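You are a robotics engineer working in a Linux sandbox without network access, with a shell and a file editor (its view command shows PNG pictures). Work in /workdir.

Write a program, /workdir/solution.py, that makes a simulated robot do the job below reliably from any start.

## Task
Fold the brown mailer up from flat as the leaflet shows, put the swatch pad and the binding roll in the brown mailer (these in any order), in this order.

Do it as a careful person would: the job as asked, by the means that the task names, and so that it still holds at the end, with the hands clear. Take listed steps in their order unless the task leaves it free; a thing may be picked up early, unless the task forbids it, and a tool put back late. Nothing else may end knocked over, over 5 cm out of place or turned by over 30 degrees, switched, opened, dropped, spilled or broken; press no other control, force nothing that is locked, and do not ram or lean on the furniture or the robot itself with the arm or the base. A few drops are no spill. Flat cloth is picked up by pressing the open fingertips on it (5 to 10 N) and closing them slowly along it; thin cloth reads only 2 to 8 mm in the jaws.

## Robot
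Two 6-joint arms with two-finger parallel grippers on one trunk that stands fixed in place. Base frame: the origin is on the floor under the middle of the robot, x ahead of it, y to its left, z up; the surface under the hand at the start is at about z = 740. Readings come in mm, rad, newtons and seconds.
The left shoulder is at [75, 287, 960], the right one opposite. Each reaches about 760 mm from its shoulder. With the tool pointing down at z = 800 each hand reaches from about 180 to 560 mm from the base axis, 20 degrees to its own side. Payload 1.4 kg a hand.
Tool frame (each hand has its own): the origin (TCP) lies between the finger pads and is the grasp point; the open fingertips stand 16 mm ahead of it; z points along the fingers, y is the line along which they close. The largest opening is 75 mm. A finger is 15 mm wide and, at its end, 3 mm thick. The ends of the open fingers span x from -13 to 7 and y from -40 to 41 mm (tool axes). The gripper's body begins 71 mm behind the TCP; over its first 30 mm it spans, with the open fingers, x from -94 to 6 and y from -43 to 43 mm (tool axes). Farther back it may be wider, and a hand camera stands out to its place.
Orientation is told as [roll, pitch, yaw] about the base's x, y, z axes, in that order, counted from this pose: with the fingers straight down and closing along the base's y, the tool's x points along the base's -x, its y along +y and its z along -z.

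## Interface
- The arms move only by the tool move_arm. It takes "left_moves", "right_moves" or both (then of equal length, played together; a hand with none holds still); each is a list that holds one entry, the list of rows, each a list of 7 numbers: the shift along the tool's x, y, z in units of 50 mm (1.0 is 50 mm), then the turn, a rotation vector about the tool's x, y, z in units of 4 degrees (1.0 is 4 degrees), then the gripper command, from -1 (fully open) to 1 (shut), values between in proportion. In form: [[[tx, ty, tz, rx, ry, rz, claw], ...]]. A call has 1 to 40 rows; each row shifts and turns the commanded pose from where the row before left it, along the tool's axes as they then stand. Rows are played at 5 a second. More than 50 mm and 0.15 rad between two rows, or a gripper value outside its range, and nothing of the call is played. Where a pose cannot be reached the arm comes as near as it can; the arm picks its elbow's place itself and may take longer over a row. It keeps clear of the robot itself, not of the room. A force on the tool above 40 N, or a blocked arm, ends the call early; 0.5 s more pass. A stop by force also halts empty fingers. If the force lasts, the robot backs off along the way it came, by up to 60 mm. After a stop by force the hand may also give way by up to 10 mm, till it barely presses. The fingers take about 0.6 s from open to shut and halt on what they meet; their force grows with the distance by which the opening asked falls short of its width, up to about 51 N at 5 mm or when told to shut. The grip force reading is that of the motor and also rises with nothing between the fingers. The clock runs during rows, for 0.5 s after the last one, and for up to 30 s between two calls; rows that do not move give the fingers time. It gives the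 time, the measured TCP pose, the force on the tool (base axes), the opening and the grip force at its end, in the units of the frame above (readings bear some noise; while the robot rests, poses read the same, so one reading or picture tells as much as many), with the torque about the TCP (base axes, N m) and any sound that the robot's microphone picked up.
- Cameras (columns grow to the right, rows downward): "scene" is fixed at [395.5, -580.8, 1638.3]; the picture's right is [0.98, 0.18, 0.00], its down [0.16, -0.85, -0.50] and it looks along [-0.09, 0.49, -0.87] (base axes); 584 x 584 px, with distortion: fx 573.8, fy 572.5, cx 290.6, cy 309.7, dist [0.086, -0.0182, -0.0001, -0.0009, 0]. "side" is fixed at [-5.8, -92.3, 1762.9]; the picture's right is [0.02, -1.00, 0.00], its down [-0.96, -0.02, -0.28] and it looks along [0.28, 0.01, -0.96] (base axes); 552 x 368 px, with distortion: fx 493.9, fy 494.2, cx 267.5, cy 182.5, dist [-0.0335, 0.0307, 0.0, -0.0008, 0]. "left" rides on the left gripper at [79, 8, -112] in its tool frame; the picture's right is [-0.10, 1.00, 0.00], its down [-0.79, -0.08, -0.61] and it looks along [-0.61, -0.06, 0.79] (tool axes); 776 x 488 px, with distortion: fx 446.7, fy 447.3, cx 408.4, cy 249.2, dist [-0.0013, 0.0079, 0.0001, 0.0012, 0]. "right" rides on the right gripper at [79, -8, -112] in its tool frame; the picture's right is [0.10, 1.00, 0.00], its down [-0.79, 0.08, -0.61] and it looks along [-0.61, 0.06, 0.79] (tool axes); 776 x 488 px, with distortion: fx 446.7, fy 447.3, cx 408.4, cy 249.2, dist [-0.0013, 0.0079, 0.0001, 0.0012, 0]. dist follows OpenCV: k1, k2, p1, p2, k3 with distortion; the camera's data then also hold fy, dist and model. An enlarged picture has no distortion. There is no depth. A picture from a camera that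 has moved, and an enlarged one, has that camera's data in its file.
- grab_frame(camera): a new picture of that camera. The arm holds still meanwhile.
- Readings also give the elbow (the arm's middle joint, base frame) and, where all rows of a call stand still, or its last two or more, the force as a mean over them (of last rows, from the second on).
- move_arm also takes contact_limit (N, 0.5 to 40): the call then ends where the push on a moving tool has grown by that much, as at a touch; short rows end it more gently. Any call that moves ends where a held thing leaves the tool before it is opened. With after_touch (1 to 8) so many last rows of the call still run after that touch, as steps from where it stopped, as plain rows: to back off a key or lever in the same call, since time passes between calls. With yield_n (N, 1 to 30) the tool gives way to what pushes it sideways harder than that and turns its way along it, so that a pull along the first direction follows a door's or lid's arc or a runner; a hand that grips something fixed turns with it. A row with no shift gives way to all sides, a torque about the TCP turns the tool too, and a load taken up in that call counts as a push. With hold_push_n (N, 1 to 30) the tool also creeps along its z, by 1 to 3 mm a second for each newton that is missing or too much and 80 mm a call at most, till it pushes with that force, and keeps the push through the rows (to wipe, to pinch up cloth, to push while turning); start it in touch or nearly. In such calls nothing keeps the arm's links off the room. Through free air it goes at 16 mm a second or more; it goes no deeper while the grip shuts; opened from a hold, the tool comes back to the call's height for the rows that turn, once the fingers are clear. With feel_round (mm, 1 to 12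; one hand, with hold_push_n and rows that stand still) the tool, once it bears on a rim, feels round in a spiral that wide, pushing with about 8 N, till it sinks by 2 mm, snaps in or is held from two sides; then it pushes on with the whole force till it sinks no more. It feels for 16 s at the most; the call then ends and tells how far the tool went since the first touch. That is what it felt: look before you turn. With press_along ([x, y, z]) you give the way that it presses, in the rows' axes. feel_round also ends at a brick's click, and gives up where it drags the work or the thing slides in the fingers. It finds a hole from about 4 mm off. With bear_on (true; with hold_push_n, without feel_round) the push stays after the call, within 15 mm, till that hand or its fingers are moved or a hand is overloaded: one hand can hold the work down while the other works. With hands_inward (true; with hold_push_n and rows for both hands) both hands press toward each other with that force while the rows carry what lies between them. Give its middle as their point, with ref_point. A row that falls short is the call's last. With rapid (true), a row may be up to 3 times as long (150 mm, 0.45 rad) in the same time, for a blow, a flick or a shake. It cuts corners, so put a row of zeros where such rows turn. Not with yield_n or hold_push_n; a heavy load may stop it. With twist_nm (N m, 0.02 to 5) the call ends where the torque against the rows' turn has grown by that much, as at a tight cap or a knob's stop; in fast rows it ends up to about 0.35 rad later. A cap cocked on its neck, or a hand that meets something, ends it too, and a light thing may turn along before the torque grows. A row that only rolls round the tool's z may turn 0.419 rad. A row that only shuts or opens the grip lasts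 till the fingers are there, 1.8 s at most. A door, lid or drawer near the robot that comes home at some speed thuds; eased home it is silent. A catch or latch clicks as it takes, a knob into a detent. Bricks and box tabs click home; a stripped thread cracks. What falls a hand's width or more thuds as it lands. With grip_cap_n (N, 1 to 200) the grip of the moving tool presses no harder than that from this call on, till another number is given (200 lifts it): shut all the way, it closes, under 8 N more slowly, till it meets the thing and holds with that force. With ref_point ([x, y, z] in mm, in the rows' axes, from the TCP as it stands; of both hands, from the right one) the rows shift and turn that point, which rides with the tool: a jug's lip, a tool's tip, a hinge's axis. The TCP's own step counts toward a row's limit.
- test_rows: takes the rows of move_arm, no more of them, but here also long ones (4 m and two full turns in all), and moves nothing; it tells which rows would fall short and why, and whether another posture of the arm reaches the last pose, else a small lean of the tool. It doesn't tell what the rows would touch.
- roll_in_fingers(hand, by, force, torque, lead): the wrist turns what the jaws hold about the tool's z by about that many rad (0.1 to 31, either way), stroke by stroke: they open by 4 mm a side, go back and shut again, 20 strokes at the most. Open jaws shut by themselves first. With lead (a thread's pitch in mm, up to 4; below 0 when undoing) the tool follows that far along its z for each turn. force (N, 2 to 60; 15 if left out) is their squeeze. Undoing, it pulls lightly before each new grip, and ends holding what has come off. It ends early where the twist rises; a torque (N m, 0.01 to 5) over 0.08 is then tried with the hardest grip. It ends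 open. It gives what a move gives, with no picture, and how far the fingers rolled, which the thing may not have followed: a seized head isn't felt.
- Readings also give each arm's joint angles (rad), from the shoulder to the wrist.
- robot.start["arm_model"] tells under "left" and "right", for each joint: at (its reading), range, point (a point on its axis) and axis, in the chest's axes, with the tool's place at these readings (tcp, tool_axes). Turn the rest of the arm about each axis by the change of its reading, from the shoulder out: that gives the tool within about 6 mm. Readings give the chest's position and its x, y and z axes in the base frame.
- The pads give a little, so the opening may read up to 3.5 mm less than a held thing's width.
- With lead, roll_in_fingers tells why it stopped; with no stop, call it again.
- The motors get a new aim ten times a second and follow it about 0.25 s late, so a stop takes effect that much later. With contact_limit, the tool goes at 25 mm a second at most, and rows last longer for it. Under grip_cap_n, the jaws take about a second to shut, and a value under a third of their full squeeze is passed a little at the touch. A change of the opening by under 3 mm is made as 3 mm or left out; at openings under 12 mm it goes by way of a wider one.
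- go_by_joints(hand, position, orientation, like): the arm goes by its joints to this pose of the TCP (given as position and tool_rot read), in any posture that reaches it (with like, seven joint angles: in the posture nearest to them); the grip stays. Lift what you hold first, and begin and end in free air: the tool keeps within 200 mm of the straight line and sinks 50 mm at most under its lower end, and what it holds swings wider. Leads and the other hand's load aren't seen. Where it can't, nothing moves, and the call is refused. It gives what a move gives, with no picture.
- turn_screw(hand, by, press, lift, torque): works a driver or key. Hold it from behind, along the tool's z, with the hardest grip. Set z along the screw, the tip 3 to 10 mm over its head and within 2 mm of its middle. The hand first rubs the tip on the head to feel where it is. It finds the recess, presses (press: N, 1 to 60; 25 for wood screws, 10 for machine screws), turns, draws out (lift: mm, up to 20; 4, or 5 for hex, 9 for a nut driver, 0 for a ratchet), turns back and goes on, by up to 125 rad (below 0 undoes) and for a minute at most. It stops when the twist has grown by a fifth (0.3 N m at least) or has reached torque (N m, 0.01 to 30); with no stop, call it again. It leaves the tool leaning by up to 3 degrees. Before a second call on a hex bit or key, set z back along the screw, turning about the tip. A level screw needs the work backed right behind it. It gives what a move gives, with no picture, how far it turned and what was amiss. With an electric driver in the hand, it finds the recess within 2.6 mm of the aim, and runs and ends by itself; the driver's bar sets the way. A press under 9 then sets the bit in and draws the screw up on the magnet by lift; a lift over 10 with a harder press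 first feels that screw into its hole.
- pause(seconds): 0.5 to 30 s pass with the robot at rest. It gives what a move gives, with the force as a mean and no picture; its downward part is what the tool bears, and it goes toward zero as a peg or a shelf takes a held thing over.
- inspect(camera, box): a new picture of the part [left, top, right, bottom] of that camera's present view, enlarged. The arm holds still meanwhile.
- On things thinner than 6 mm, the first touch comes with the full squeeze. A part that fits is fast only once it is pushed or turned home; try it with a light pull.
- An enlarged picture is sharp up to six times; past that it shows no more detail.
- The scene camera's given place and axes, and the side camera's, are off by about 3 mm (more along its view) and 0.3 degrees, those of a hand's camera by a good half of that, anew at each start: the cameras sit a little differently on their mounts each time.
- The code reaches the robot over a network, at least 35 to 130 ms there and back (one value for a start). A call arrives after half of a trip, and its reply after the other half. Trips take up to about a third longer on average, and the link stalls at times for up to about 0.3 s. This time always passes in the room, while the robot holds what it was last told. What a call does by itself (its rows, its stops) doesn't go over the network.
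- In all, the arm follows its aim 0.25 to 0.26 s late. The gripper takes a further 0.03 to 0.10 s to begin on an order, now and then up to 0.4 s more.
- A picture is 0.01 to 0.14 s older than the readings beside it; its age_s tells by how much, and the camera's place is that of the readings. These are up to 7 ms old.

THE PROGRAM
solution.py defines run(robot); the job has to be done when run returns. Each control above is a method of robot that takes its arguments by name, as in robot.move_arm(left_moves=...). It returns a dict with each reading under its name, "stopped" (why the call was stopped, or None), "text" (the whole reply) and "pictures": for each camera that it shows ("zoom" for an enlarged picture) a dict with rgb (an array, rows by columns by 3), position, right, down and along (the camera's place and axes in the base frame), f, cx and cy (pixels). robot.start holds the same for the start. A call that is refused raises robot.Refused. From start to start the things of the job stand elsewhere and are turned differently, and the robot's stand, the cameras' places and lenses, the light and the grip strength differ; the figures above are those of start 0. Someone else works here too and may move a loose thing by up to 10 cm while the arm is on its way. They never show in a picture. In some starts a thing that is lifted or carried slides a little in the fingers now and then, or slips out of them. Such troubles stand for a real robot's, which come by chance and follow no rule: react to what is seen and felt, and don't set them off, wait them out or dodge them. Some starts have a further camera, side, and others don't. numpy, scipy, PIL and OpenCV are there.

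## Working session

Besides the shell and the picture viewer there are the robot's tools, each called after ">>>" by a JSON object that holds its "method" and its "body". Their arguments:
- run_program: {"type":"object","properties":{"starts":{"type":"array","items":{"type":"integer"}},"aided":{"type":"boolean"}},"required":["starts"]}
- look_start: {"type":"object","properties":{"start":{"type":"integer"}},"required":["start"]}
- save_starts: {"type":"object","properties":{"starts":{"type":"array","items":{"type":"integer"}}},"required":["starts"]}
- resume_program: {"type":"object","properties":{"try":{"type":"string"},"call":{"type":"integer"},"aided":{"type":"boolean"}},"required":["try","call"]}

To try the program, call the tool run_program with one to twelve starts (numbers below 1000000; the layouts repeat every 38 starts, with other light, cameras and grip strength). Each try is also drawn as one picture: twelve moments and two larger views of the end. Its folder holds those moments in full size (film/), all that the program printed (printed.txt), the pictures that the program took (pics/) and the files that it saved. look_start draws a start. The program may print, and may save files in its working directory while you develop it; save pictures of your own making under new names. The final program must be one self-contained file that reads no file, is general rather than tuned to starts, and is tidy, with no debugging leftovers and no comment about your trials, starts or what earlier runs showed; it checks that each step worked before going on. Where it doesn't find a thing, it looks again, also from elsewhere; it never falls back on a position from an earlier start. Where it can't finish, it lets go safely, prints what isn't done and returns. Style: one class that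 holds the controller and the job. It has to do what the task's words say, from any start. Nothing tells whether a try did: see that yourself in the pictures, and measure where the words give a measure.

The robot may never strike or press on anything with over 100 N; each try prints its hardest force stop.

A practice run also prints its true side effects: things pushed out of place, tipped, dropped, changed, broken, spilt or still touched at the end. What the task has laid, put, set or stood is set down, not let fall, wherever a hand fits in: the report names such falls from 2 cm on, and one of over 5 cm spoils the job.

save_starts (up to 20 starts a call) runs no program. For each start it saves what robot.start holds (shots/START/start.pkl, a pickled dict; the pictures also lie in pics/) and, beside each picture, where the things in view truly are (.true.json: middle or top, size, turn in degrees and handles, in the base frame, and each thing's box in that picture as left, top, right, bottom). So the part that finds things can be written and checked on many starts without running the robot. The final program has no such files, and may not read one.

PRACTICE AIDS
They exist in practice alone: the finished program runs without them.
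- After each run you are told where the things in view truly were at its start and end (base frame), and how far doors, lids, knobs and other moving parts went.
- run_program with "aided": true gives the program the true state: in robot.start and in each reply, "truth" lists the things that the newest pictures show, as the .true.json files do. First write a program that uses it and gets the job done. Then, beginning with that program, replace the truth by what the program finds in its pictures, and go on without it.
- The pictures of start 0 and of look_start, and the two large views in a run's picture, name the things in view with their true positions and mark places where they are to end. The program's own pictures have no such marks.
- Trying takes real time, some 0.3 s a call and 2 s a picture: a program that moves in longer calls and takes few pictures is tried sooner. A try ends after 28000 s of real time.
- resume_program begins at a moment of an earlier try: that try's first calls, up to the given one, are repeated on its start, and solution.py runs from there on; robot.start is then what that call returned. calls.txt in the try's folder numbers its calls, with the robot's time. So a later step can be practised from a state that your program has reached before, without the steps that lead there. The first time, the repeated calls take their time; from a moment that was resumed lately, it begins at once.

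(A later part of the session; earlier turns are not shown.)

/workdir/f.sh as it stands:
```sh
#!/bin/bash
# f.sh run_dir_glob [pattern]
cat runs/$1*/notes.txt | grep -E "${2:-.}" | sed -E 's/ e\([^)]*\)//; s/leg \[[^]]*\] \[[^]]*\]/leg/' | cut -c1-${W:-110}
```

>>> {"method": "run_program", "body": {"starts": [0,11,20,31,28,5,13,22], "aided": true}}

```text
start 0: the program ran to its end; ended at 616 s after 368 calls; force stops 2, the hardest at 40 N; side effects: mailer is still touched; mailer lid is still touched; picture: runs/123_start0/film.png
truly, at the start (base frame, mm): brown mailer middle [264.0, 113.0, 741.0], turned -97.0 degrees; swatch pad middle [365.0, -191.0, 752.0], turned 107.0 degrees; brown mailer inside top [268.0, 113.0, 743.0], turned -97.0 degrees; binding roll middle [259.0, -192.0, 756.0], turned -101.0 degrees; brown mailer front wall middle [171.0, 124.0, 741.0], turned to 0.0 degrees (shut 90.0, open 0.0); brown mailer right outer wall middle [248.0, -18.0, 741.0], turned to 0.0 degrees (shut 90.0, open 0.0); brown mailer back wall middle [356.0, 102.0, 741.0], turned to -0.0 degrees (shut 90.0, open 0.0); tray middle [289.0, -385.0, 767.0], turned -90.0 degrees; brown mailer right front ear middle [157.0, -4.0, 741.0], turned to -0.0 degrees (shut 90.0, open 0.0); brown mailer right wall top middle [244.0, -51.0, 741.0], turned to 0.0 degrees (shut 90.0, open 0.0); brown mailer right back ear middle [340.0, -25.0, 741.0], turned to 0.0 degrees (shut 90.0, open 0.0); brown mailer right inner wall middle [240.0, -82.0, 741.0], turned to 0.0 degrees (shut 90.0, open 0.0); brown mailer left outer wall middle [279.0, 245.0, 741.0], turned to 0.0 degrees (shut 90.0, open 0.0); brown mailer left front ear middle [188.0, 252.0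, 741.0], turned to -0.0 degrees (shut 90.0, open 0.0); brown mailer left back ear middle [370.0, 230.0, 741.0], turned to 0.0 degrees (shut 90.0, open 0.0); brown mailer lid middle [447.0, 91.0, 741.0], turned to -0.0 degrees (shut 90.0, open 0.0)
truly, at the end (base frame, mm): brown mailer middle [384.0, 131.0, 741.0], turned -85.0 degrees; swatch pad middle [365.0, -191.0, 752.0], turned 107.0 degrees; brown mailer inside top [388.0, 132.0, 743.0], turned -85.0 degrees; binding roll middle [259.0, -192.0, 756.0], turned -101.0 degrees; brown mailer back wall middle [453.0, 137.0, 770.0], turned to 78.6 degrees (shut 90.0, open 0.0); brown mailer left outer wall middle [373.0, 264.0, 741.0], turned to 0.0 degrees (shut 90.0, open 0.0); brown mailer left back ear middle [455.0, 263.0, 766.0], turned to -25.7 degrees (shut 90.0, open 0.0); brown mailer front wall middle [292.0, 124.0, 745.0], turned to 7.0 degrees (shut 90.0, open 0.0); brown mailer left wall top middle [371.0, 296.0, 742.0], turned to 0.2 degrees (shut 90.0, open 0.0); brown mailer lid middle [478.0, 139.0, 858.0], turned to -6.4 degrees (shut 90.0, open 0.0); brown mailer left front ear middle [282.0, 252.0, 745.0], turned to 0.0 degrees (shut 90.0, open 0.0); brown mailer left lid wing middle [467.0, 252.0, 860.0], turned to 5.7 degrees (shut 90.0, open 0.0); brown mailer left inner wall middle [368.0, 328.0, 742.0], turned to -0.0 degrees (shut 90.0, open 0.0); brown mailer right outer wall middle [394.0, -1.0, 742.0], turned to 0.0 degrees (shut 90.0, open 0.0); brown mailer right back ear middle [475.0, 13.0, 766.0], turned to -25.8 degrees (shut 90.0, open 0.0); brown mailer right inner wall middle [400.0, -65.0, 742.0], turned to 0.0 degrees (shut 90.0, open 0.0)
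truly, parts that move: brown mailer front wall turns from 90 (shut) to 0 (open) degrees: 0 at the start, 0 to 40.6 on the way, 7 at the end; brown mailer right outer wall turns from 90 (shut) to 0 (open) degrees: 0 at the start, 0 to 0.6 on the way, 0 at the end; brown mailer back wall turns from 90 (shut) to 0 (open) degrees: -0 at the start, -0.1 to 152 on the way, 78.6 at the end; brown mailer right front ear turns from 90 (shut) to 0 (open) degrees: -0 at the start, -0 to -0 on the way, 0 at the end; brown mailer right wall top turns from 90 (shut) to 0 (open) degrees: 0 at the start, 0 to 0.3 on the way, 0.1 at the end; brown mailer right back ear turns from 90 (shut) to 0 (open) degrees: 0 at the start, -49.2 to 0.1 on the way, -25.8 at the end; brown mailer right inner wall turns from 90 (shut) to 0 (open) degrees: 0 at the start, 0 to 0.1 on the way, 0 at the end; brown mailer left outer wall turns from 90 (shut) to 0 (open) degrees: 0 at the start, 0 to 0.2 on the way, 0 at the end

start 11: the program ran to its end; ended at 1891 s after 1059 calls; force stops 7, the hardest at 46 N; side effects: none; picture: runs/123_start11/film.png
truly, at the start (base frame, mm): brown mailer middle [285.0, 270.0, 741.0], turned -93.0 degrees; swatch pad middle [414.0, 10.0, 752.0], turned 32.0 degrees; brown mailer inside top [289.0, 269.0, 743.0], turned -93.0 degrees; binding roll middle [278.0, -19.0, 756.0], turned -172.0 degrees; tray middle [339.0, -235.0, 767.0], turned -90.0 degrees; brown mailer left wall top middle [294.0, 434.0, 741.0], turned to 0.0 degrees (shut 90.0, open 0.0); brown mailer left outer wall middle [292.0, 402.0, 741.0], turned to 0.0 degrees (shut 90.0, open 0.0); brown mailer left inner wall middle [296.0, 466.0, 741.0], turned to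 0.0 degrees (shut 90.0, open 0.0); brown mailer left back ear middle [383.0, 393.0, 741.0], turned to 0.0 degrees (shut 90.0, open 0.0); green tag middle [505.0, -420.0, 780.0], turned -90.0 degrees; brown mailer left front ear middle [200.0, 403.0, 741.0], turned to -0.0 degrees (shut 90.0, open 0.0); brown mailer left lid wing middle [477.0, 372.0, 741.0], turned to 0.0 degrees (shut 90.0, open 0.0); brown mailer back wall middle [378.0, 264.0, 741.0], turned to -0.0 degrees (shut 90.0, open 0.0); cloth middle [330.0, -579.0, 741.0], its own corners [[195.0, -392.0, 741.0], [196.0, -752.0, 742.0], [456.0, -761.0, 741.0], [455.0, -401.0, 741.0]], 100% lying open; red tag middle [565.0, -420.0, 780.0], turned -90.0 degrees; brown mailer front wall middle [192.0, 275.0, 741.0], turned to 0.0 degrees (shut 90.0, open 0.0)
truly, at the end (base frame, mm): brown mailer middle [417.0, 127.0, 741.0], turned -79.0 degrees; swatch pad middle [427.0, 93.0, 755.0], turned 12.0 degrees; brown mailer inside top [421.0, 127.0, 743.0], turned -79.0 degrees; binding roll middle [404.0, 168.0, 759.0], turned 154.0 degrees; brown mailer right lid wing middle [505.0, 28.0, 864.0], turned to 0.1 degrees (shut 90.0, open 0.0); brown mailer right wall top middle [437.0, 28.0, 799.0], turned to 92.9 degrees (shut 90.0, open 0.0); brown mailer right outer wall middle [438.0, 25.0, 771.0], turned to 89.5 degrees (shut 90.0, open 0.0); brown mailer right front ear middle [402.0, 21.0, 770.0], turned to 89.6 degrees (shut 90.0, open 0.0); brown mailer right inner wall middle [436.0, 32.0, 771.0], turned to 86.4 degrees (shut 90.0, open 0.0); brown mailer right back ear middle [472.0, 35.0, 770.0], turned to 89.6 degrees (shut 90.0, open 0.0); brown mailer tuck flap middle [485.0, 140.0, 950.0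], turned to 0.0 degrees (shut 90.0, open 0.0); brown mailer lid middle [483.0, 140.0, 862.0], turned to -1.3 degrees (shut 90.0, open 0.0); leaflet middle [629.0, -143.0, 873.0], turned -87.0 degrees; brown mailer front wall middle [354.0, 114.0, 770.0], turned to 89.3 degrees (shut 90.0, open 0.0); brown mailer left lid wing middle [460.0, 251.0, 864.0], turned to 2.0 degrees (shut 90.0, open 0.0); brown mailer back wall middle [480.0, 139.0, 771.0], turned to 89.5 degrees (shut 90.0, open 0.0)
truly, parts that move: brown mailer left wall top turns from 90 (shut) to 0 (open) degrees: 0 at the start, 0 to 106.3 on the way, 83.2 at the end; brown mailer left outer wall turns from 90 (shut) to 0 (open) degrees: 0 at the start, 0 to 90.5 on the way, 89.6 at the end; brown mailer left inner wall turns from 90 (shut) to 0 (open) degrees: 0 at the start, -0.1 to 112.4 on the way, 96.1 at the end; brown mailer left back ear turns from 90 (shut) to 0 (open) degrees: 0 at the start, -39.9 to 155.2 on the way, 89.6 at the end; brown mailer left front ear turns from 90 (shut) to 0 (open) degrees: -0 at the start, -43.8 to 156.8 on the way, 89.6 at the end; brown mailer left lid wing turns from 90 (shut) to 0 (open) degrees: 0 at the start, 0 to 13.7 on the way, 2 at the end; brown mailer back wall turns from 90 (shut) to 0 (open) degrees: -0 at the start, -0.1 to 149.6 on the way, 89.5 at the end; brown mailer front wall turns from 90 (shut) to 0 (open) degrees: 0 at the start, -0.6 to 150.6 on the way, 89.3 at the end

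start 20: the program ran to its end; ended at 1400 s after 691 calls; force stops 0; side effects: mailer is still touched; picture: runs/123_start20/film.png
truly, at the start (base frame, mm): brown mailer middle [426.0, 260.0, 741.0], turned -70.0 degrees; swatch pad middle [574.0, -34.0, 752.0], turned 54.0 degrees; brown mailer inside top [430.0, 261.0, 743.0], turned -70.0 degrees; binding roll middle [428.0, -23.0, 756.0], turned -144.0 degrees; brown mailer front wall middle [339.0, 228.0, 741.0], turned to 0.0 degrees (shut 90.0, open 0.0); brown mailer left front ear middle [296.0, 349.0, 741.0], turned to -0.0 degrees (shut 90.0, open 0.0); brown mailer left outer wall middle [381.0, 384.0, 741.0], turned to 0.0 degrees (shut 90.0, open 0.0); brown mailer right front ear middle [383.0, 108.0, 741.0], turned to -0.0 degrees (shut 90.0, open 0.0); cloth middle [480.0, -579.0, 741.0], its own corners [[345.0, -392.0, 741.0], [346.0, -752.0, 742.0], [606.0, -761.0, 741.0], [606.0, -401.0, 741.0]], 100% lying open; brown mailer left wall top middle [370.0, 415.0, 741.0], turned to 0.0 degrees (shut 90.0, open 0.0); brown mailer right outer wall middle [471.0, 135.0, 741.0], turned to 0.0 degrees (shut 90.0, open 0.0); brown mailer left inner wall middle [359.0, 445.0, 741.0], turned to 0.0 degrees (shut 90.0, open 0.0); tray middle [489.0, -235.0, 767.0], turned -90.0 degrees; brown mailer back wall middle [514.0, 291.0, 741.0], turned to -0.0 degrees (shut 90.0, open 0.0); brown mailer right wall top middle [482.0, 105.0, 741.0], turned to 0.0 degrees (shut 90.0, open 0.0); brown mailer left back ear middle [469.0, 412.0, 741.0], turned to 0.0 degrees (shut 90.0, open 0.0)
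truly, at the end (base frame, mm): brown mailer middle [416.0, 213.0, 741.0], turned -78.0 degrees; swatch pad middle [574.0, -34.0, 752.0], turned 54.0 degrees; binding roll middle [367.0, -76.0, 756.0], turned -39.0 degrees; brown mailer right front ear middle [399.0, 103.0, 772.0], turned to 81.2 degrees (shut 90.0, open 0.0); brown mailer right outer wall middle [442.0, 83.0, 742.0], turned to 0.0 degrees (shut 90.0, open 0.0); brown mailer front wall middle [350.0, 200.0, 770.0], turned to 84.1 degrees (shut 90.0, open 0.0); brown mailer right back ear middle [518.0, 131.0, 776.0], turned to 86.9 degrees (shut 90.0, open 0.0); brown mailer back wall middle [506.0, 232.0, 749.0], turned to 15.4 degrees (shut 90.0, open 0.0); brown mailer right wall top middle [449.0, 52.0, 742.0], turned to -0.0 degrees (shut 90.0, open 0.0); brown mailer right inner wall middle [455.0, 21.0, 742.0], turned to -0.0 degrees (shut 90.0, open 0.0); brown mailer left front ear middle [320.0, 324.0, 769.0], turned to -9.3 degrees (shut 90.0, open 0.0); brown mailer left inner wall middle [376.0, 406.0, 742.0], turned to -0.1 degrees (shut 90.0, open 0.0); brown mailer lid middle [592.0, 250.0, 773.0], turned to -0.9 degrees (shut 90.0, open 0.0); brown mailer left outer wall middle [389.0, 343.0, 742.0], turned to 0.0 degrees (shut 90.0, open 0.0); brown mailer left wall top middle [382.0, 375.0, 742.0], turned to 0.0 degrees (shut 90.0, open 0.0); brown mailer right lid wing middle [617.0, 139.0, 773.0], turned to 0.0 degrees (shut 90.0, open 0.0)
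truly, parts that move: brown mailer front wall turns from 90 (shut) to 0 (open) degrees: 0 at the start, -1.9 to 144.3 on the way, 84.1 at the end; brown mailer left front ear turns from 90 (shut) to 0 (open) degrees: -0 at the start, -22.5 to 1.3 on the way, -9.3 at the end; brown mailer left outer wall turns from 90 (shut) to 0 (open) degrees: 0 at the start, 0 to 0.5 on the way, 0 at the end; brown mailer right front ear turns from 90 (shut) to 0 (open) degrees: -0 at the start, -22.5 to 156.3 on the way, 81.2 at the end; brown mailer left wall top turns from 90 (shut) to 0 (open) degrees: 0 at the start, 0 to 0.3 on the way, 0 at the end; brown mailer right outer wall turns from 90 (shut) to 0 (open) degrees: 0 at the start, -0.4 to 0.4 on the way, 0 at the end; brown mailer left inner wall turns from 90 (shut) to 0 (open) degrees: 0 at the start, -0.1 to 0 on the way, -0.1 at the end; brown mailer back wall turns from 90 (shut) to 0 (open) degrees: -0 at the start, -0.1 to 144.1 on the way, 15.4 at the end

start 31: the program ran to its end; ended at 1172 s after 653 calls; force stops 0; side effects: none; picture: runs/123_start31/film.png
truly, at the start (base frame, mm): brown mailer middle [422.0, -22.0, 741.0], turned -70.0 degrees; swatch pad middle [375.0, -246.0, 752.0], turned -159.0 degrees; brown mailer inside top [426.0, -21.0, 743.0], turned -70.0 degrees; binding roll middle [254.0, -223.0, 756.0], turned 75.0 degrees; brown mailer right front ear middle [380.0, -175.0, 741.0], turned to -0.0 degrees (shut 90.0, open 0.0); brown mailer right wall top middle [479.0, -177.0, 741.0], turned to 0.0 degrees (shut 90.0, open 0.0); brown mailer right outer wall middle [468.0, -147.0, 741.0], turned to 0.0 degrees (shut 90.0, open 0.0); brown mailer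 right inner wall middle [490.0, -207.0, 741.0], turned to 0.0 degrees (shut 90.0, open 0.0); brown mailer front wall middle [335.0, -54.0, 741.0], turned to 0.0 degrees (shut 90.0, open 0.0); tray middle [389.0, -435.0, 767.0], turned -90.0 degrees; brown mailer right back ear middle [553.0, -111.0, 741.0], turned to 0.0 degrees (shut 90.0, open 0.0); brown mailer left inner wall middle [355.0, 162.0, 741.0], turned to 0.0 degrees (shut 90.0, open 0.0); door lever middle [714.0, 511.0, 1021.0], turned to -0.0 degrees (shut 0.0, open 40.0); brown mailer left wall top middle [365.0, 132.0, 741.0], turned to 0.0 degrees (shut 90.0, open 0.0); brown mailer left front ear middle [292.0, 67.0, 741.0], turned to -0.0 degrees (shut 90.0, open 0.0); brown mailer back wall middle [510.0, 10.0, 741.0], turned to -0.0 degrees (shut 90.0, open 0.0)
truly, at the end (base frame, mm): brown mailer middle [441.0, 59.0, 741.0], turned -77.0 degrees; swatch pad middle [466.0, 47.0, 755.0], turned -76.0 degrees; brown mailer inside top [445.0, 60.0, 743.0], turned -77.0 degrees; binding roll middle [443.0, 127.0, 759.0], turned 51.0 degrees; brown mailer right lid wing middle [537.0, -35.0, 863.0], turned to 0.1 degrees (shut 90.0, open 0.0); brown mailer right wall top middle [464.0, -39.0, 799.0], turned to 92.7 degrees (shut 90.0, open 0.0); brown mailer right front ear middle [429.0, -47.0, 770.0], turned to 89.6 degrees (shut 90.0, open 0.0); brown mailer right outer wall middle [465.0, -42.0, 771.0], turned to 89.5 degrees (shut 90.0, open 0.0); brown mailer right inner wall middle [463.0, -35.0, 771.0], turned to 86.6 degrees (shut 90.0, open 0.0); brown mailer right back ear middle [499.0, -30.0, 770.0], turned to 89.6 degrees (shut 90.0, open 0.0); brown mailer tuck flap middle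 [501.0, 73.0, 943.0], turned to 46.1 degrees (shut 90.0, open 0.0); brown mailer lid middle [511.0, 75.0, 862.0], turned to -5.0 degrees (shut 90.0, open 0.0); brown mailer front wall middle [378.0, 44.0, 770.0], turned to 89.4 degrees (shut 90.0, open 0.0); brown mailer back wall middle [504.0, 74.0, 771.0], turned to 88.9 degrees (shut 90.0, open 0.0); brown mailer left lid wing middle [485.0, 186.0, 863.0], turned to 2.4 degrees (shut 90.0, open 0.0); brown mailer left wall top middle [418.0, 157.0, 800.0], turned to 86.5 degrees (shut 90.0, open 0.0)
truly, parts that move: brown mailer right front ear turns from 90 (shut) to 0 (open) degrees: -0 at the start, -34.1 to 151.3 on the way, 89.6 at the end; brown mailer right wall top turns from 90 (shut) to 0 (open) degrees: 0 at the start, 0 to 106.1 on the way, 92.7 at the end; brown mailer right outer wall turns from 90 (shut) to 0 (open) degrees: 0 at the start, 0 to 90.4 on the way, 89.5 at the end; brown mailer right inner wall turns from 90 (shut) to 0 (open) degrees: 0 at the start, -0.1 to 111.2 on the way, 86.6 at the end; brown mailer front wall turns from 90 (shut) to 0 (open) degrees: 0 at the start, 0 to 148.2 on the way, 89.4 at the end; brown mailer right back ear turns from 90 (shut) to 0 (open) degrees: 0 at the start, -28.9 to 148.5 on the way, 89.6 at the end; brown mailer left inner wall turns from 90 (shut) to 0 (open) degrees: 0 at the start, -0.1 to 112 on the way, 92.7 at the end; door lever turns from 0 (shut) to 40 (open) degrees: -0 at the start, -0 to -0 on the way, -0 at the end

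start 28: the program ran to its end; ended at 1514 s after 815 calls; force stops 5, the hardest at 40 N; side effects: mailer is still touched; picture: runs/123_start28/film.png
truly, at the start (base frame, mm): brown mailer middle [342.0, 189.0, 741.0], turned -65.0 degrees; swatch pad middle [400.0, -65.0, 752.0], turned 21.0 degrees; brown mailer inside top [345.0, 190.0, 743.0], turned -65.0 degrees; binding roll middle [240.0, -64.0, 756.0], turned -55.0 degrees; tray middle [289.0, -335.0, 767.0], turned -90.0 degrees; brown mailer left outer wall middle [285.0, 309.0, 741.0], turned to 0.0 degrees (shut 90.0, open 0.0); brown mailer front wall middle [258.0, 149.0, 741.0], turned to 0.0 degrees (shut 90.0, open 0.0); brown mailer back wall middle [426.0, 228.0, 741.0], turned to -0.0 degrees (shut 90.0, open 0.0); brown mailer left wall top middle [271.0, 338.0, 741.0], turned to 0.0 degrees (shut 90.0, open 0.0); brown mailer left front ear middle [204.0, 266.0, 741.0], turned to -0.0 degrees (shut 90.0, open 0.0); brown mailer left back ear middle [370.0, 344.0, 741.0], turned to 0.0 degrees (shut 90.0, open 0.0); brown mailer left inner wall middle [258.0, 367.0, 741.0], turned to 0.0 degrees (shut 90.0, open 0.0); green tag middle [455.0, -520.0, 780.0], turned -90.0 degrees; brown mailer right outer wall middle [398.0, 69.0, 741.0], turned to 0.0 degrees (shut 90.0, open 0.0); brown mailer lid middle [509.0, 267.0, 741.0], turned to -0.0 degrees (shut 90.0, open 0.0); brown mailer right front ear middle [313.0, 33.0, 741.0], turned to -0.0 degrees (shut 90.0, open 0.0)
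truly, at the end (base frame, mm): brown mailer middle [401.0, 166.0, 741.0], turned -94.0 degrees; swatch pad middle [324.0, -146.0, 752.0], turned -59.0 degrees; brown mailer inside top [405.0, 165.0, 743.0], turned -94.0 degrees; binding roll middle [240.0, -64.0, 756.0], turned -55.0 degrees; brown mailer right back ear middle [436.0, 63.0, 775.0], turned to 89.2 degrees (shut 90.0, open 0.0); brown mailer right front ear middle [354.0, 62.0, 773.0], turned to 77.3 degrees (shut 90.0, open 0.0); brown mailer front wall middle [334.0, 170.0, 770.0], turned to 82.8 degrees (shut 90.0, open 0.0); brown mailer back wall middle [471.0, 161.0, 770.0], turned to 77.9 degrees (shut 90.0, open 0.0); brown mailer right outer wall middle [392.0, 33.0, 741.0], turned to 0.0 degrees (shut 90.0, open 0.0); brown mailer right wall top middle [390.0, 1.0, 742.0], turned to 0.1 degrees (shut 90.0, open 0.0); brown mailer left lid wing middle [498.0, 273.0, 861.0], turned to 1.9 degrees (shut 90.0, open 0.0); brown mailer lid middle [491.0, 160.0, 859.0], turned to -0.2 degrees (shut 90.0, open 0.0); brown mailer right inner wall middle [388.0, -31.0, 742.0], turned to -0.1 degrees (shut 90.0, open 0.0); brown mailer right lid wing middle [483.0, 46.0, 861.0], turned to 0.0 degrees (shut 90.0, open 0.0); brown mailer left front ear middle [369.0, 266.0, 773.0], turned to 93.8 degrees (shut 90.0, open 0.0); brown mailer left back ear middle [450.0, 261.0, 775.0], turned to 92.4 degrees (shut 90.0, open 0.0)
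truly, parts that move: brown mailer left outer wall turns from 90 (shut) to 0 (open) degrees: 0 at the start, 0 to 0.7 on the way, 0 at the end; brown mailer front wall turns from 90 (shut) to 0 (open) degrees: 0 at the start, 0 to 156.3 on the way, 82.8 at the end; brown mailer back wall turns from 90 (shut) to 0 (open) degrees: -0 at the start, -0.2 to 151.3 on the way, 77.9 at the end; brown mailer left wall top turns from 90 (shut) to 0 (open) degrees: 0 at the start, 0 to 0.6 on the way, 0.1 at the end; brown mailer left front ear turns from 90 (shut) to 0 (open) degrees: -0 at the start, -64.1 to 158.2 on the way, 93.8 at the end; brown mailer left back ear turns from 90 (shut) to 0 (open) degrees: 0 at the start, -46.6 to 156.4 on the way, 92.4 at the end; brown mailer left inner wall turns from 90 (shut) to 0 (open) degrees: 0 at the start, -0.1 to 0 on the way, -0 at the end; brown mailer right outer wall turns from 90 (shut) to 0 (open) degrees: 0 at the start, 0 to 0.5 on the way, 0 at the end

start 5: the program ran to its end; ended at 598 s after 366 calls; force stops 8, the hardest at 40 N; side effects: mailer is still touched; picture: runs/123_start5/film.png
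truly, at the start (base frame, mm): brown mailer middle [385.0, 141.0, 741.0], turned -86.0 degrees; swatch pad middle [573.0, -130.0, 752.0], turned -44.0 degrees; brown mailer inside top [389.0, 141.0, 743.0], turned -86.0 degrees; binding roll middle [434.0, -136.0, 756.0], turned 24.0 degrees; brown mailer front wall middle [292.0, 134.0, 741.0], turned to 0.0 degrees (shut 90.0, open 0.0); brown mailer right front ear middle [303.0, 6.0, 741.0], turned to -0.0 degrees (shut 90.0, open 0.0); brown mailer right outer wall middle [395.0, 9.0, 741.0], turned to 0.0 degrees (shut 90.0, open 0.0); brown mailer left front ear middle [283.0, 262.0, 741.0], turned to -0.0 degrees (shut 90.0, open 0.0); brown mailer left outer wall middle [374.0, 273.0, 741.0], turned to 0.0 degrees (shut 90.0, open 0.0); brown mailer right wall top middle [397.0, -23.0, 741.0], turned to 0.0 degrees (shut 90.0, open 0.0); brown mailer back wall middle [477.0, 148.0, 741.0], turned to -0.0 degrees (shut 90.0, open 0.0); brown mailer left wall top middle [372.0, 305.0, 741.0], turned to 0.0 degrees (shut 90.0, open 0.0); brown mailer right inner wall middle [400.0, -55.0, 741.0], turned to 0.0 degrees (shut 90.0, open 0.0); brown mailer right back ear middle [486.0, 20.0, 741.0], turned to 0.0 degrees (shut 90.0, open 0.0); brown mailer left back ear middle [466.0, 276.0, 741.0], turned to 0.0 degrees (shut 90.0, open 0.0); brown mailer left inner wall middle [369.0, 337.0, 741.0], turned to 0.0 degrees (shut 90.0, open 0.0)
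truly, at the end (base frame, mm): brown mailer middle [385.0, 113.0, 741.0], turned -81.0 degrees; swatch pad middle [573.0, -130.0, 752.0], turned -44.0 degrees; brown mailer inside top [389.0, 113.0, 743.0], turned -81.0 degrees; binding roll middle [375.0, -159.0, 756.0], turned 70.0 degrees; brown mailer left lid wing middle [548.0, 253.0, 769.0], turned to 0.0 degrees (shut 90.0, open 0.0); brown mailer right outer wall middle [405.0, -18.0, 742.0], turned to 0.1 degrees (shut 90.0, open 0.0); brown mailer front wall middle [295.0, 99.0, 750.0], turned to 18.1 degrees (shut 90.0, open 0.0); brown mailer back wall middle [476.0, 127.0, 748.0], turned to 13.8 degrees (shut 90.0, open 0.0); brown mailer left back ear middle [455.0, 254.0, 748.0], turned to -0.1 degrees (shut 90.0, open 0.0); brown mailer right front ear middle [315.0, -28.0, 750.0], turned to -0.0 degrees (shut 90.0, open 0.0); brown mailer right wall top middle [410.0, -50.0, 742.0], turned to 0.1 degrees (shut 90.0, open 0.0); brown mailer right back ear middle [495.0, 0.0, 748.0], turned to 0.0 degrees (shut 90.0, open 0.0); brown mailer right inner wall middle [415.0, -82.0, 742.0], turned to -0.0 degrees (shut 90.0, open 0.0); brown mailer lid middle [564.0, 140.0, 769.0], turned to -1.3 degrees (shut 90.0, open 0.0); brown mailer tuck flap middle [649.0, 154.0, 788.0], turned to -0.0 degrees (shut 90.0, open 0.0); brown mailer left outer wall middle [365.0, 244.0, 742.0], turned to 0.2 degrees (shut 90.0, open 0.0)
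truly, parts that move: brown mailer front wall turns from 90 (shut) to 0 (open) degrees: 0 at the start, 0 to 41.2 on the way, 18.1 at the end; brown mailer right front ear turns from 90 (shut) to 0 (open) degrees: -0 at the start, -0 to -0 on the way, -0 at the end; brown mailer right outer wall turns from 90 (shut) to 0 (open) degrees: 0 at the start, 0 to 0.5 on the way, 0.1 at the end; brown mailer left front ear turns from 90 (shut) to 0 (open) degrees: -0 at the start, -0 to 0.1 on the way, 0 at the end; brown mailer left outer wall turns from 90 (shut) to 0 (open) degrees: 0 at the start, 0 to 0.3 on the way, 0.2 at the end; brown mailer right wall top turns from 90 (shut) to 0 (open) degrees: 0 at the start, 0 to 0.3 on the way, 0.1 at the end; brown mailer back wall turns from 90 (shut) to 0 (open) degrees: -0 at the start, -0.1 to 38.4 on the way, 13.8 at the end; brown mailer left wall top turns from 90 (shut) to 0 (open) degrees: 0 at the start, 0 to 0.3 on the way, 0.1 at the end

start 13: the program ran to its end; ended at 1382 s after 769 calls; force stops 1, the hardest at 40 N; side effects: none; picture: runs/123_start13/film.png
truly, at the start (base frame, mm): brown mailer middle [398.0, 75.0, 741.0], turned -103.0 degrees; swatch pad middle [533.0, -195.0, 752.0], turned 109.0 degrees; brown mailer inside top [402.0, 75.0, 743.0], turned -103.0 degrees; binding roll middle [318.0, -220.0, 756.0], turned 91.0 degrees; brown mailer front wall middle [308.0, 96.0, 741.0], turned to 0.0 degrees (shut 90.0, open 0.0); brown mailer left front ear middle [337.0, 221.0, 741.0], turned to -0.0 degrees (shut 90.0, open 0.0); brown mailer right front ear middle [280.0, -30.0, 741.0], turned to -0.0 degrees (shut 90.0, open 0.0); brown mailer left outer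 wall middle [427.0, 205.0, 741.0], turned to 0.0 degrees (shut 90.0, open 0.0); brown mailer right outer wall middle [369.0, -54.0, 741.0], turned to 0.0 degrees (shut 90.0, open 0.0); brown mailer back wall middle [489.0, 55.0, 741.0], turned to -0.0 degrees (shut 90.0, open 0.0); brown mailer left wall top middle [434.0, 236.0, 741.0], turned to 0.0 degrees (shut 90.0, open 0.0); brown mailer right wall top middle [362.0, -85.0, 741.0], turned to 0.0 degrees (shut 90.0, open 0.0); brown mailer left inner wall middle [441.0, 267.0, 741.0], turned to 0.0 degrees (shut 90.0, open 0.0); brown mailer left back ear middle [516.0, 181.0, 741.0], turned to 0.0 degrees (shut 90.0, open 0.0); brown mailer right inner wall middle [355.0, -116.0, 741.0], turned to 0.0 degrees (shut 90.0, open 0.0); brown mailer right back ear middle [459.0, -70.0, 741.0], turned to 0.0 degrees (shut 90.0, open 0.0)
truly, at the end (base frame, mm): brown mailer middle [433.0, 86.0, 741.0], turned -80.0 degrees; swatch pad middle [435.0, 49.0, 755.0], turned 10.0 degrees; brown mailer inside top [437.0, 87.0, 743.0], turned -80.0 degrees; binding roll middle [420.0, 129.0, 759.0], turned 177.0 degrees; brown mailer right lid wing middle [519.0, -14.0, 864.0], turned to 0.1 degrees (shut 90.0, open 0.0); brown mailer right wall top middle [451.0, -13.0, 799.0], turned to 92.1 degrees (shut 90.0, open 0.0); brown mailer right outer wall middle [452.0, -16.0, 771.0], turned to 89.5 degrees (shut 90.0, open 0.0); brown mailer right front ear middle [416.0, -19.0, 770.0], turned to 89.6 degrees (shut 90.0, open 0.0); brown mailer right inner wall middle [450.0, -9.0, 771.0], turned to 87.3 degrees (shut 90.0, open 0.0); brown mailer right back ear middle [486.0, -6.0, 770.0], turned to 89.6 degrees (shut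 90.0, open 0.0); brown mailer tuck flap middle [502.0, 98.0, 950.0], turned to -0.3 degrees (shut 90.0, open 0.0); brown mailer lid middle [499.0, 98.0, 862.0], turned to -0.9 degrees (shut 90.0, open 0.0); brown mailer front wall middle [370.0, 75.0, 770.0], turned to 89.3 degrees (shut 90.0, open 0.0); brown mailer left lid wing middle [479.0, 209.0, 864.0], turned to 0.9 degrees (shut 90.0, open 0.0); brown mailer back wall middle [497.0, 97.0, 771.0], turned to 89.3 degrees (shut 90.0, open 0.0); brown mailer left wall top middle [416.0, 185.0, 800.0], turned to 83.0 degrees (shut 90.0, open 0.0)
truly, parts that move: brown mailer front wall turns from 90 (shut) to 0 (open) degrees: 0 at the start, 0 to 146.5 on the way, 89.3 at the end; brown mailer left front ear turns from 90 (shut) to 0 (open) degrees: -0 at the start, -27.9 to 156.9 on the way, 89.6 at the end; brown mailer right front ear turns from 90 (shut) to 0 (open) degrees: -0 at the start, -27.9 to 151.4 on the way, 89.6 at the end; brown mailer left outer wall turns from 90 (shut) to 0 (open) degrees: 0 at the start, 0 to 90.5 on the way, 89.6 at the end; brown mailer right outer wall turns from 90 (shut) to 0 (open) degrees: 0 at the start, 0 to 90.4 on the way, 89.5 at the end; brown mailer back wall turns from 90 (shut) to 0 (open) degrees: -0 at the start, -0.2 to 148.8 on the way, 89.3 at the end; brown mailer left wall top turns from 90 (shut) to 0 (open) degrees: 0 at the start, 0 to 113.6 on the way, 83 at the end; brown mailer right wall top turns from 90 (shut) to 0 (open) degrees: 0 at the start, -0.1 to 110.8 on the way, 92.1 at the end

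start 22: the program ran to its end; ended at 814 s after 508 calls; force stops 8, the hardest at 40 N; side effects: mailer is still touched; picture: runs/123_start22/film.png
truly, at the start (base frame, mm): brown mailer middle [412.0, 184.0, 741.0], turned -84.0 degrees; swatch pad middle [564.0, -143.0, 752.0], turned 28.0 degrees; brown mailer inside top [416.0, 185.0, 743.0], turned -84.0 degrees; binding roll middle [433.0, -139.0, 756.0], turned -16.0 degrees; brown mailer left inner wall middle [390.0, 380.0, 741.0], turned to 0.0 degrees (shut 90.0, open 0.0); brown mailer left front ear middle [307.0, 302.0, 741.0], turned to -0.0 degrees (shut 90.0, open 0.0); brown mailer left wall top middle [394.0, 348.0, 741.0], turned to 0.0 degrees (shut 90.0, open 0.0); brown mailer left outer wall middle [397.0, 316.0, 741.0], turned to 0.0 degrees (shut 90.0, open 0.0); tray middle [489.0, -335.0, 767.0], turned -90.0 degrees; brown mailer left back ear middle [489.0, 322.0, 741.0], turned to 0.0 degrees (shut 90.0, open 0.0); cloth middle [480.0, -679.0, 741.0], its own corners [[345.0, -492.0, 741.0], [346.0, -852.0, 742.0], [606.0, -861.0, 741.0], [605.0, -501.0, 741.0]], 100% lying open; brown mailer front wall middle [320.0, 174.0, 741.0], turned to 0.0 degrees (shut 90.0, open 0.0); green tag middle [655.0, -520.0, 780.0], turned -90.0 degrees; brown mailer left lid wing middle [585.0, 318.0, 741.0], turned to 0.0 degrees (shut 90.0, open 0.0)
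truly, at the end (base frame, mm): brown mailer middle [410.0, 89.0, 741.0], turned -86.0 degrees; swatch pad middle [564.0, -143.0, 752.0], turned 28.0 degrees; brown mailer inside top [414.0, 89.0, 743.0], turned -86.0 degrees; binding roll middle [350.0, -178.0, 756.0], turned 43.0 degrees; brown mailer left lid wing middle [586.0, 213.0, 765.0], turned to 0.1 degrees (shut 90.0, open 0.0); brown mailer right outer wall middle [418.0, -44.0, 742.0], turned to 0.0 degrees (shut 90.0, open 0.0); brown mailer front wall middle [318.0, 83.0, 749.0], turned to 16.0 degrees (shut 90.0, open 0.0); brown mailer right front ear middle [327.0, -45.0, 749.0], turned to -0.0 degrees (shut 90.0, open 0.0); brown mailer right wall top middle [420.0, -76.0, 742.0], turned to 0.0 degrees (shut 90.0, open 0.0); brown mailer back wall middle [502.0, 94.0, 747.0], turned to 11.6 degrees (shut 90.0, open 0.0); brown mailer left back ear middle [493.0, 222.0, 747.0], turned to -0.3 degrees (shut 90.0, open 0.0); brown mailer right back ear middle [509.0, -34.0, 747.0], turned to 0.1 degrees (shut 90.0, open 0.0); brown mailer right inner wall middle [422.0, -108.0, 742.0], turned to -0.0 degrees (shut 90.0, open 0.0); brown mailer lid middle [592.0, 100.0, 765.0], turned to -1.0 degrees (shut 90.0, open 0.0); brown mailer tuck flap middle [678.0, 105.0, 781.0], turned to -0.0 degrees (shut 90.0, open 0.0); brown mailer left outer wall middle [402.0, 221.0, 742.0], turned to 0.3 degrees (shut 90.0, open 0.0)
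truly, parts that move: brown mailer left inner wall turns from 90 (shut) to 0 (open) degrees: 0 at the start, -0.1 to 0 on the way, -0.1 at the end; brown mailer left front ear turns from 90 (shut) to 0 (open) degrees: -0 at the start, -0 to 0.1 on the way, -0 at the end; brown mailer left wall top turns from 90 (shut) to 0 (open) degrees: 0 at the start, 0 to 0.3 on the way, 0.1 at the end; brown mailer left outer wall turns from 90 (shut) to 0 (open) degrees: 0 at the start, 0 to 1 on the way, 0.3 at the end; brown mailer left back ear turns from 90 (shut) to 0 (open) degrees: 0 at the start, -2.5 to 6.6 on the way, -0.3 at the end; brown mailer front wall turns from 90 (shut) to 0 (open) degrees: 0 at the start, 0 to 39.1 on the way, 16 at the end; brown mailer left lid wing turns from 90 (shut) to 0 (open) degrees: 0 at the start, 0 to 0.3 on the way, 0.1 at the end; brown mailer right inner wall turns from 90 (shut) to 0 (open) degrees: 0 at the start, 0 to 0 on the way, -0 at the end
```

```bash
cd /workdir; cat > s.sh <<'E'
#!/bin/bash
# s.sh RUN: troubles and stages
for d in runs/$1*; do echo "## $d $(tail -c 300 $d/printed.txt | tr '\n' ' ' | cut -c1-150)"; grep -E "TROUBLE|EXC|== stage" $d/notes.txt | sed -E 's/ e\([^)]*\)//; s/\(the readings are from after the stop\); the commanded pose is now the measured one//; s/the force on the tool passed its limit//; s/a move ended early//' | awk '/== stage/{st=$3;t=$5;next}{print "  s" st " " substr($0,1,170)} END{print "  last stage " st " at " t}'; done
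E
chmod +x s.sh; ./s.sh 123
```

```text
## runs/123_start0 
  s4 [238] TROUBLE  (stopped in row 10 (left hand):  at 40 N ): l(211,141,40) F(0,0,2) g75/0   
  s6 [409] TROUBLE the crease of the front panel does not stay folded: r(-69,221,146) F(2,-1,0) g74/0   
  s6 [430] TROUBLE the right hand cannot reach [241.  36. 771.]: r(-137,83,98) F(0,0,0) g0/39   
  s6 [456] TROUBLE the right hand cannot reach [237.  37. 771.]: r(-136,82,97) F(0,-2,0) g0/39   
  s6 [482] TROUBLE the right hand cannot reach [233.  37. 771.]: r(-137,81,97) F(1,-1,-1) g0/39   
  s6 [507] TROUBLE the right hand cannot reach [230.  38. 771.]: r(-134,82,98) F(1,0,1) g0/39   
  s6 [532] TROUBLE the right hand cannot reach [229.  33. 798.]: r(-131,83,97) F(0,-2,-1) g0/39   
  s6 [555] TROUBLE  (stopped in row 3 (left hand):  at 40 N ): l(-40,44,7) F(0,-1,5) g50/0  M[-28   3   1] 
  s6 [616] TROUBLE the crease of the front panel does not stay folded: r(-71,220,150) F(0,0,-1) g75/0   
  s6 EXC Trouble the crease of the front panel does not stay folded ['persist:1829']
  last stage 6 at 362.6
## runs/123_start11 
  s2 [228] TROUBLE  (stopped in row 4 (left hand):  at 46 N ): l(-86,64,9) F(0,-1,19) g70/0  M[-4 -2  0] 
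  s2 [258] TROUBLE  (stopped in row 2 (left hand):  at 40 N ): l(-91,64,7) F(-1,0,3) g62/0   
  s2 [285] TROUBLE  (stopped in row 2 (left hand):  at 40 N ): l(-90,65,5) F(-1,0,2) g65/0  M[-2 -3  0] 
  s2 [329] TROUBLE the crease of the front panel does not stay folded: l(-97,221,147) F(0,1,0) g75/0   
  s2 [381] TROUBLE the crease of the front panel does not stay folded: l(-74,219,148) F(2,0,0) g75/0   
  s3 [546] TROUBLE the crease of the back panel does not stay folded: l(-68,217,148) F(2,1,0) g75/0   
  s4 [628] TROUBLE  (stopped in row 11 (left hand):  at 40 N ): l(224,124,39) F(0,0,1) g75/0   
  s9 [961] TROUBLE  (stopped in row 4 (left hand):  at 40 N ): r(-45,112,18) F(3,-1,0) g0/40 Rfe=65 M[ 0  5 -1] 
  s16 [1441] TROUBLE the swatch pad is not where it was put: r(-154,128,104) F(3,-3,-1) g66/0  M[ 3 -3  0] 
  s19 [1537] TROUBLE the crease of the right outer panel does not stay folded: r(-72,221,150) F(-3,2,0) g75/0   
  s20 [1666] TROUBLE  (stopped in row 1 (left hand):  at 40 N ): r(-16,96,12) F(2,1,1) g8/51 Ri=112 Rt=68 M[1 3 0] 
  s21 [1745] TROUBLE  (stopped in row 10 (left hand):  at 40 N ): l(11,59,9) F(0,0,2) g50/0 back=90 M[14 32  3] 
  s22 [1797] TROUBLE the binding roll is not between the fingers: r(-161,108,11) F(0,0,0) g0/37  M[1 2 0] 
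  last stage 25 at 1890.6
## runs/123_start13 
  s2 [157] TROUBLE the crease of the front panel does not stay folded: l(-74,224,150) F(2,0,0) g75/0   
  s2 [188] TROUBLE the left hand cannot reach [339. 122. 775.]: l(-87,68,24) F(-4,-3,24) g54/14   
  s6 [437] TROUBLE  (stopped in row 3 (right hand):  at 40 N ): r(-121,69,4) F(0,0,0) g0/41 front=11  H(1,5,30) 
  s16 [1064] TROUBLE the hand does not get over the swatch pad: r(-86,283,170) F(3,-1,0) g75/0   
  s16 [1106] TROUBLE the hand does not get over the swatch pad: r(-85,280,169) F(0,0,1) g75/0  M[ 2 -3  0] 
  s16 [1151] TROUBLE the hand does not get over the swatch pad: r(-84,280,169) F(4,-1,0) g75/0  M[ 3 -3  0] 
  last stage 25 at 1381.9
## runs/123_start20 
  s2 [190] TROUBLE the crease of the front panel does not stay folded: l(-69,225,149) F(2,1,0) g75/0   
  s2 [244] TROUBLE the crease of the front panel does not stay folded: l(-69,223,142) F(2,0,1) g74/0   
  s10 [831] TROUBLE the crease of the left back ear panel does not stay folded: l(-63,219,144) F(2,0,1) g0/41   
  s10 [918] TROUBLE the crease of the left back ear panel does not stay folded: l(-63,220,144) F(0,0,-1) g0/42   
  s10 [1005] TROUBLE the crease of the left back ear panel does not stay folded: l(-63,220,144) F(-1,1,0) g0/41   
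  s10 [1096] TROUBLE the crease of the left back ear panel does not stay folded: l(-63,220,144) F(3,2,1) g0/41   
  s10 [1181] TROUBLE the crease of the left back ear panel does not stay folded: l(-63,221,144) F(2,1,1) g0/42   
  s10 [1275] TROUBLE the crease of the left back ear panel does not stay folded: l(-64,220,144) F(0,-1,-1) g0/42   
  s10 [1302] TROUBLE the mailer does not look as it should: l(-42,205,130) F(-1,-1,1) g0/42  M[5 2 0] 
  s10 [1400] TROUBLE the crease of the left back ear panel does not stay folded: l(-64,221,145) F(-1,0,0) g0/41   
  s10 EXC Trouble the crease of the left back ear panel does not stay folded ['persist:1829']
  last stage 10 at 755.4
## runs/123_start22 
  s2 [281] TROUBLE the crease of the front panel does not stay folded: l(-70,222,148) F(0,-1,0) g75/0   
  s2 [318] TROUBLE the crease of the front panel does not stay folded: l(-72,221,149) F(-1,0,0) g75/0   
  s3 [456] TROUBLE the crease of the back panel does not stay folded: l(-69,221,146) F(3,1,0) g75/0   
  s4 [536] TROUBLE  (stopped in row 9 (left hand):  at 40 N ): l(205,156,45) F(-1,0,0) g75/0   
  s4 [574] TROUBLE  (stopped in row 9 (left hand):  at 40 N ): l(208,155,45) F(-1,0,2) g75/0   
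  s4 [611] TROUBLE  (stopped in row 9 (left hand):  at 40 N ): l(204,157,45) F(1,-1,-1) g75/0   
  s4 [649] TROUBLE  (stopped in row 10 (left hand):  at 40 N ): l(212,150,45) F(1,-1,-1) g75/0   
  s4 [688] TROUBLE  (stopped in row 9 (left hand):  at 40 N ): l(207,158,45) F(1,0,0) g75/0   
  s4 [728] TROUBLE  (stopped in row 9 (left hand):  at 40 N ): l(206,155,45) F(1,1,-1) g75/0   
  s4 [770] TROUBLE  (stopped in row 9 (left hand):  at 40 N ): l(207,156,45) F(1,0,0) g75/0  M[-5 -2  0] 
  s4 [814] TROUBLE  (stopped in row 10 (left hand):  at 40 N ): l(210,154,45) F(0,0,-1) g75/0   
  s4 EXC Trouble  (stopped in row 10 (left hand):  at 40 N ) ['persist:1829']
  last stage 4 at 526.2
## runs/123_start28 
  s2 [206] TROUBLE the crease of the front panel does not stay folded: l(-73,222,148) F(2,1,-1) g75/0   
  s4 [319] TROUBLE  (stopped in row 10 (left hand):  at 40 N ): l(213,146,41) F(0,1,0) g75/0   
  s4 [355] TROUBLE  (stopped in row 10 (left hand):  at 40 N ): l(207,152,41) F(-1,0,0) g75/0   
  s4 [392] TROUBLE  (stopped in row 9 (left hand):  at 40 N ): l(205,156,41) F(0,0,1) g75/0   
  s11 [882] TROUBLE the crease of the left front ear panel does not stay folded: l(-70,218,149) F(-1,1,-1) g75/0   
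  s11 [950] TROUBLE the crease of the left front ear panel does not stay folded: l(-71,218,150) F(2,0,0) g75/0   
  s11 [1021] TROUBLE the crease of the left front ear panel does not stay folded: l(-70,218,151) F(1,0,0) g75/0  M[ 8 -5  3] 
  s11 [1060] TROUBLE  (stopped in row 10 (right hand):  at 40 N ): l(-112,133,40) F(0,0,0) g0/35  M[ 7 -1  1] 
  s11 [1136] TROUBLE the crease of the left front ear panel does not stay folded: l(-71,219,150) F(1,0,1) g75/0   
  s12 [1244] TROUBLE  (stopped in row 7 (left hand): the arm was blocked (forearm on something outside); the commanded pose is now the measured one): l(55,196,146) F(-1,0,2) g0
  s12 [1283] TROUBLE  (stopped in row 7 (left hand): the arm was blocked (forearm on something outside); the commanded pose is now the measured one): l(62,201,139) F(-2,0,2) g0
  s12 [1322] TROUBLE  (stopped in row 7 (left hand): the arm was blocked (forearm on something outside); the commanded pose is now the measured one): l(57,201,139) F(-5,-1,1) g
  s12 [1361] TROUBLE  (stopped in row 6 (left hand): the arm was blocked (forearm on something outside); the commanded pose is now the measured one): l(52,218,133) F(1,1,0) g0/
  s12 [1399] TROUBLE  (stopped in row 6 (left hand): the arm was blocked (forearm on something outside); the commanded pose is now the measured one): l(49,216,138) F(0,1,1) g0/
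  s12 [1436] TROUBLE  (stopped in row 6 (left hand): the arm was blocked (forearm on something outside); the commanded pose is now the measured one): l(43,208,144) F(-4,-1,1) g
  s12 [1477] TROUBLE  (stopped in row 5 (left hand):  at 40 N ): l(44,222,139) F(2,0,0) g0/0   
  s12 [1514] TROUBLE  (stopped in row 6 (left hand): the arm was blocked (forearm on something outside); the commanded pose is now the measured one): l(38,215,147) F(-1,0,1) g0
  s12 EXC Trouble  (stopped in row 6 (left hand): the arm was blocked (forearm on something outside); the commanded pose is now the measured one) ['persist:1829']
  last stage 12 at 1213.2
## runs/123_start31 
  s23 [1151] TROUBLE  (right hand out of reach, approached as far as the arm can): r(24,14,24) F(-2,1,2) g64/0 back=88 lid=-7  UP14 
  last stage 25 at 1172.2
## runs/123_start5 
  s2 [186] TROUBLE the crease of the front panel does not stay folded: l(-70,222,149) F(2,0,0) g75/0   
  s4 [308] TROUBLE  (stopped in row 9 (left hand):  at 40 N ): l(205,154,41) F(0,1,1) g75/0   
  s4 [346] TROUBLE  (stopped in row 10 (left hand):  at 40 N ): l(209,152,42) F(0,1,0) g75/0   
  s4 [384] TROUBLE  (stopped in row 9 (left hand):  at 40 N ): l(206,155,41) F(0,-1,0) g75/0   
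  s4 [424] TROUBLE  (stopped in row 11 (left hand):  at 40 N ): l(213,141,42) F(-1,0,0) g75/0   
  s4 [467] TROUBLE  (stopped in row 9 (left hand):  at 40 N ): l(206,156,42) F(0,0,1) g75/0  M[-3 -1  0] 
  s4 [510] TROUBLE  (stopped in row 11 (left hand):  at 40 N ): l(217,131,41) F(-1,-1,0) g75/0  M[-4 -2  0] 
  s4 [551] TROUBLE  (stopped in row 9 (left hand):  at 40 N ): l(207,154,42) F(0,0,0) g75/0  M[-6 -2  0] 
  s4 [598] TROUBLE  (stopped in row 9 (left hand):  at 40 N ): l(207,154,42) F(0,0,0) g75/0   
  s4 EXC Trouble  (stopped in row 9 (left hand):  at 40 N ) ['persist:1829']
  last stage 4 at 296.8
```

```bash
cd /workdir; W=120 ./f.sh 123_start0 | sed -n '/stage 6/,/\[430\] TR/p' | grep -v saw;  W=120 ./f.sh 123_start13 | sed -n '/stage 6/,/stage 7/p' | grep -v saw; for s in 11 20 31 28; do W=120 ./f.sh 123_start$s | sed -n '/stage 6/,/stage 7/p' | grep -E "look|land|under|leg" | head -5; done
```

```text
== stage 6 at 362.6
[371] hold: l(-9,39,9) F(4,2,22) g50/0   
[372] hold: l(-9,39,9) F(2,1,25) g50/0   
[373] look38 n80 a0.97 front:16/18: r(-69,222,146) F(-1,0,0) g0/38   
[380] land 8.7: r(-121,75,5) F(-8,9,16) g0/38 front=0  
[386] under: r(-105,62,19) F(0,1,0) g0/38 front=7  
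[388] leg: r(-95,62,28) F(0,0,-1) g0/38   
[389] leg: r(-84,67,39) F(-1,0,0) g0/38   
[390] leg: r(-70,70,44) F(-2,1,1) g0/38   
[392] leg: r(-59,71,40) F(-2,2,0) g0/39   
[405] look39 n131 a0.90 front:8/7: r(-34,207,131) F(0,1,0) g74/0   
[409] TROUBLE the crease of the front panel does not stay folded: r(-69,221,146) F(2,-1,0) g74/0   
[416] look40 n208 a0.96 : l(-68,218,150) F(-1,0,0) g50/0 back=90  
[425] hold: l(-9,39,9) F(2,2,24) g50/0   
[426] look41 n139 a0.92 front:4/7: r(-68,221,146) F(1,1,0) g74/0   
[430] TROUBLE the right hand cannot reach [241.  36. 771.]: r(-137,83,98) F(0,0,0) g0/39   
== stage 6 at 405.1
[416] hold: l(-14,44,7) F(3,-2,14) g50/0   
[417] hold: l(-15,46,6) F(0,0,21) g50/0   
[418] hold: l(-16,46,6) F(4,0,26) g50/0   
[419] look41 n93 a0.93 front:11/13: r(-70,221,150) F(-1,0,0) g0/41   
[429] land 6.6: r(-136,67,3) F(-4,4,10) g0/41   
[435] under: r(-121,69,8) F(-7,2,0) g0/40   
[437] TROUBLE a move ended early (stopped in row 3 (right hand): the force on the tool passed its limit at 40 N (the rea
[449] look42 n177 a0.84 : l(-63,222,149) F(-2,0,0) g50/0 front=12 M[-3  1  0] 
[458] hold: l(-23,45,3) F(2,2,27) g50/0  M[-3  1  0] 
[459] look43 n90 a0.93 front:10/12: r(-69,222,151) F(0,0,-1) g0/40   
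[468] land 6.3: r(-134,67,3) F(-8,9,19) g0/41   
[474] under: r(-120,68,7) F(-7,2,1) g0/41   
[476] leg: r(-117,70,16) F(-9,2,0) g0/40 front=21  
[477] leg: r(-101,73,32) F(-11,4,1) g0/41 front=41 M[4 0 2] 
[478] leg: r(-63,70,49) F(-5,2,0) g0/41 front=81 back=87 M[8 1 4] 
[480] leg: r(-48,67,50) F(-5,2,-1) g0/41 front=98 M[8 1 4] 
[494] look44 n168 a0.96 front:54/55: r(-57,204,137) F(-2,1,0) g75/0 front=55  
== stage 7 at 497.6
[768] look62 n89 a0.97 front:20/21: r(-70,222,145) F(-2,1,0) g0/35   
[778] land 4.3: r(-140,71,1) F(-2,4,11) g0/36   
[784] under: r(-118,69,6) F(-6,3,1) g0/34   
[786] leg: r(-113,69,17) F(-7,3,0) g0/34 front=32  
[787] leg: r(-98,70,33) F(-10,3,2) g0/35 front=53  
[521] look46 n85 a0.91 front:19/20: r(-70,222,150) F(-2,1,0) g0/37   
[534] land 2.5: r(-137,68,-6) F(0,0,0) g0/37   
[540] under: r(-117,68,7) F(-7,5,1) g0/36 front=22  
[542] leg: r(-110,69,20) F(-6,3,-1) g0/37 front=36  
[543] leg: r(-90,70,38) F(-5,1,-2) g0/37 front=62  
[343] look36 n89 a0.90 front:17/18: r(-71,219,150) F(-1,0,-1) g0/45   
[353] land 6.0: r(-136,67,3) F(-7,5,16) g0/44   
[359] under: r(-120,67,9) F(-5,0,0) g0/44 front=20  
[361] leg: r(-115,67,19) F(-7,0,-1) g0/45 front=31  
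[362] leg: r(-93,68,37) F(-8,2,2) g0/44 front=54 M[4 2 2] 
[528] look48 n89 a0.95 front:20/20: r(-71,220,145) F(-1,0,0) g0/43   
[538] land 5.2: r(-130,72,2) F(-7,6,20) g0/43   
[544] under: r(-119,68,5) F(-5,1,0) g0/43   
[545] leg: r(-114,68,16) F(-6,1,-2) g0/43 front=31  
[546] leg: r(-101,69,30) F(-10,2,2) g0/43 front=50  
```

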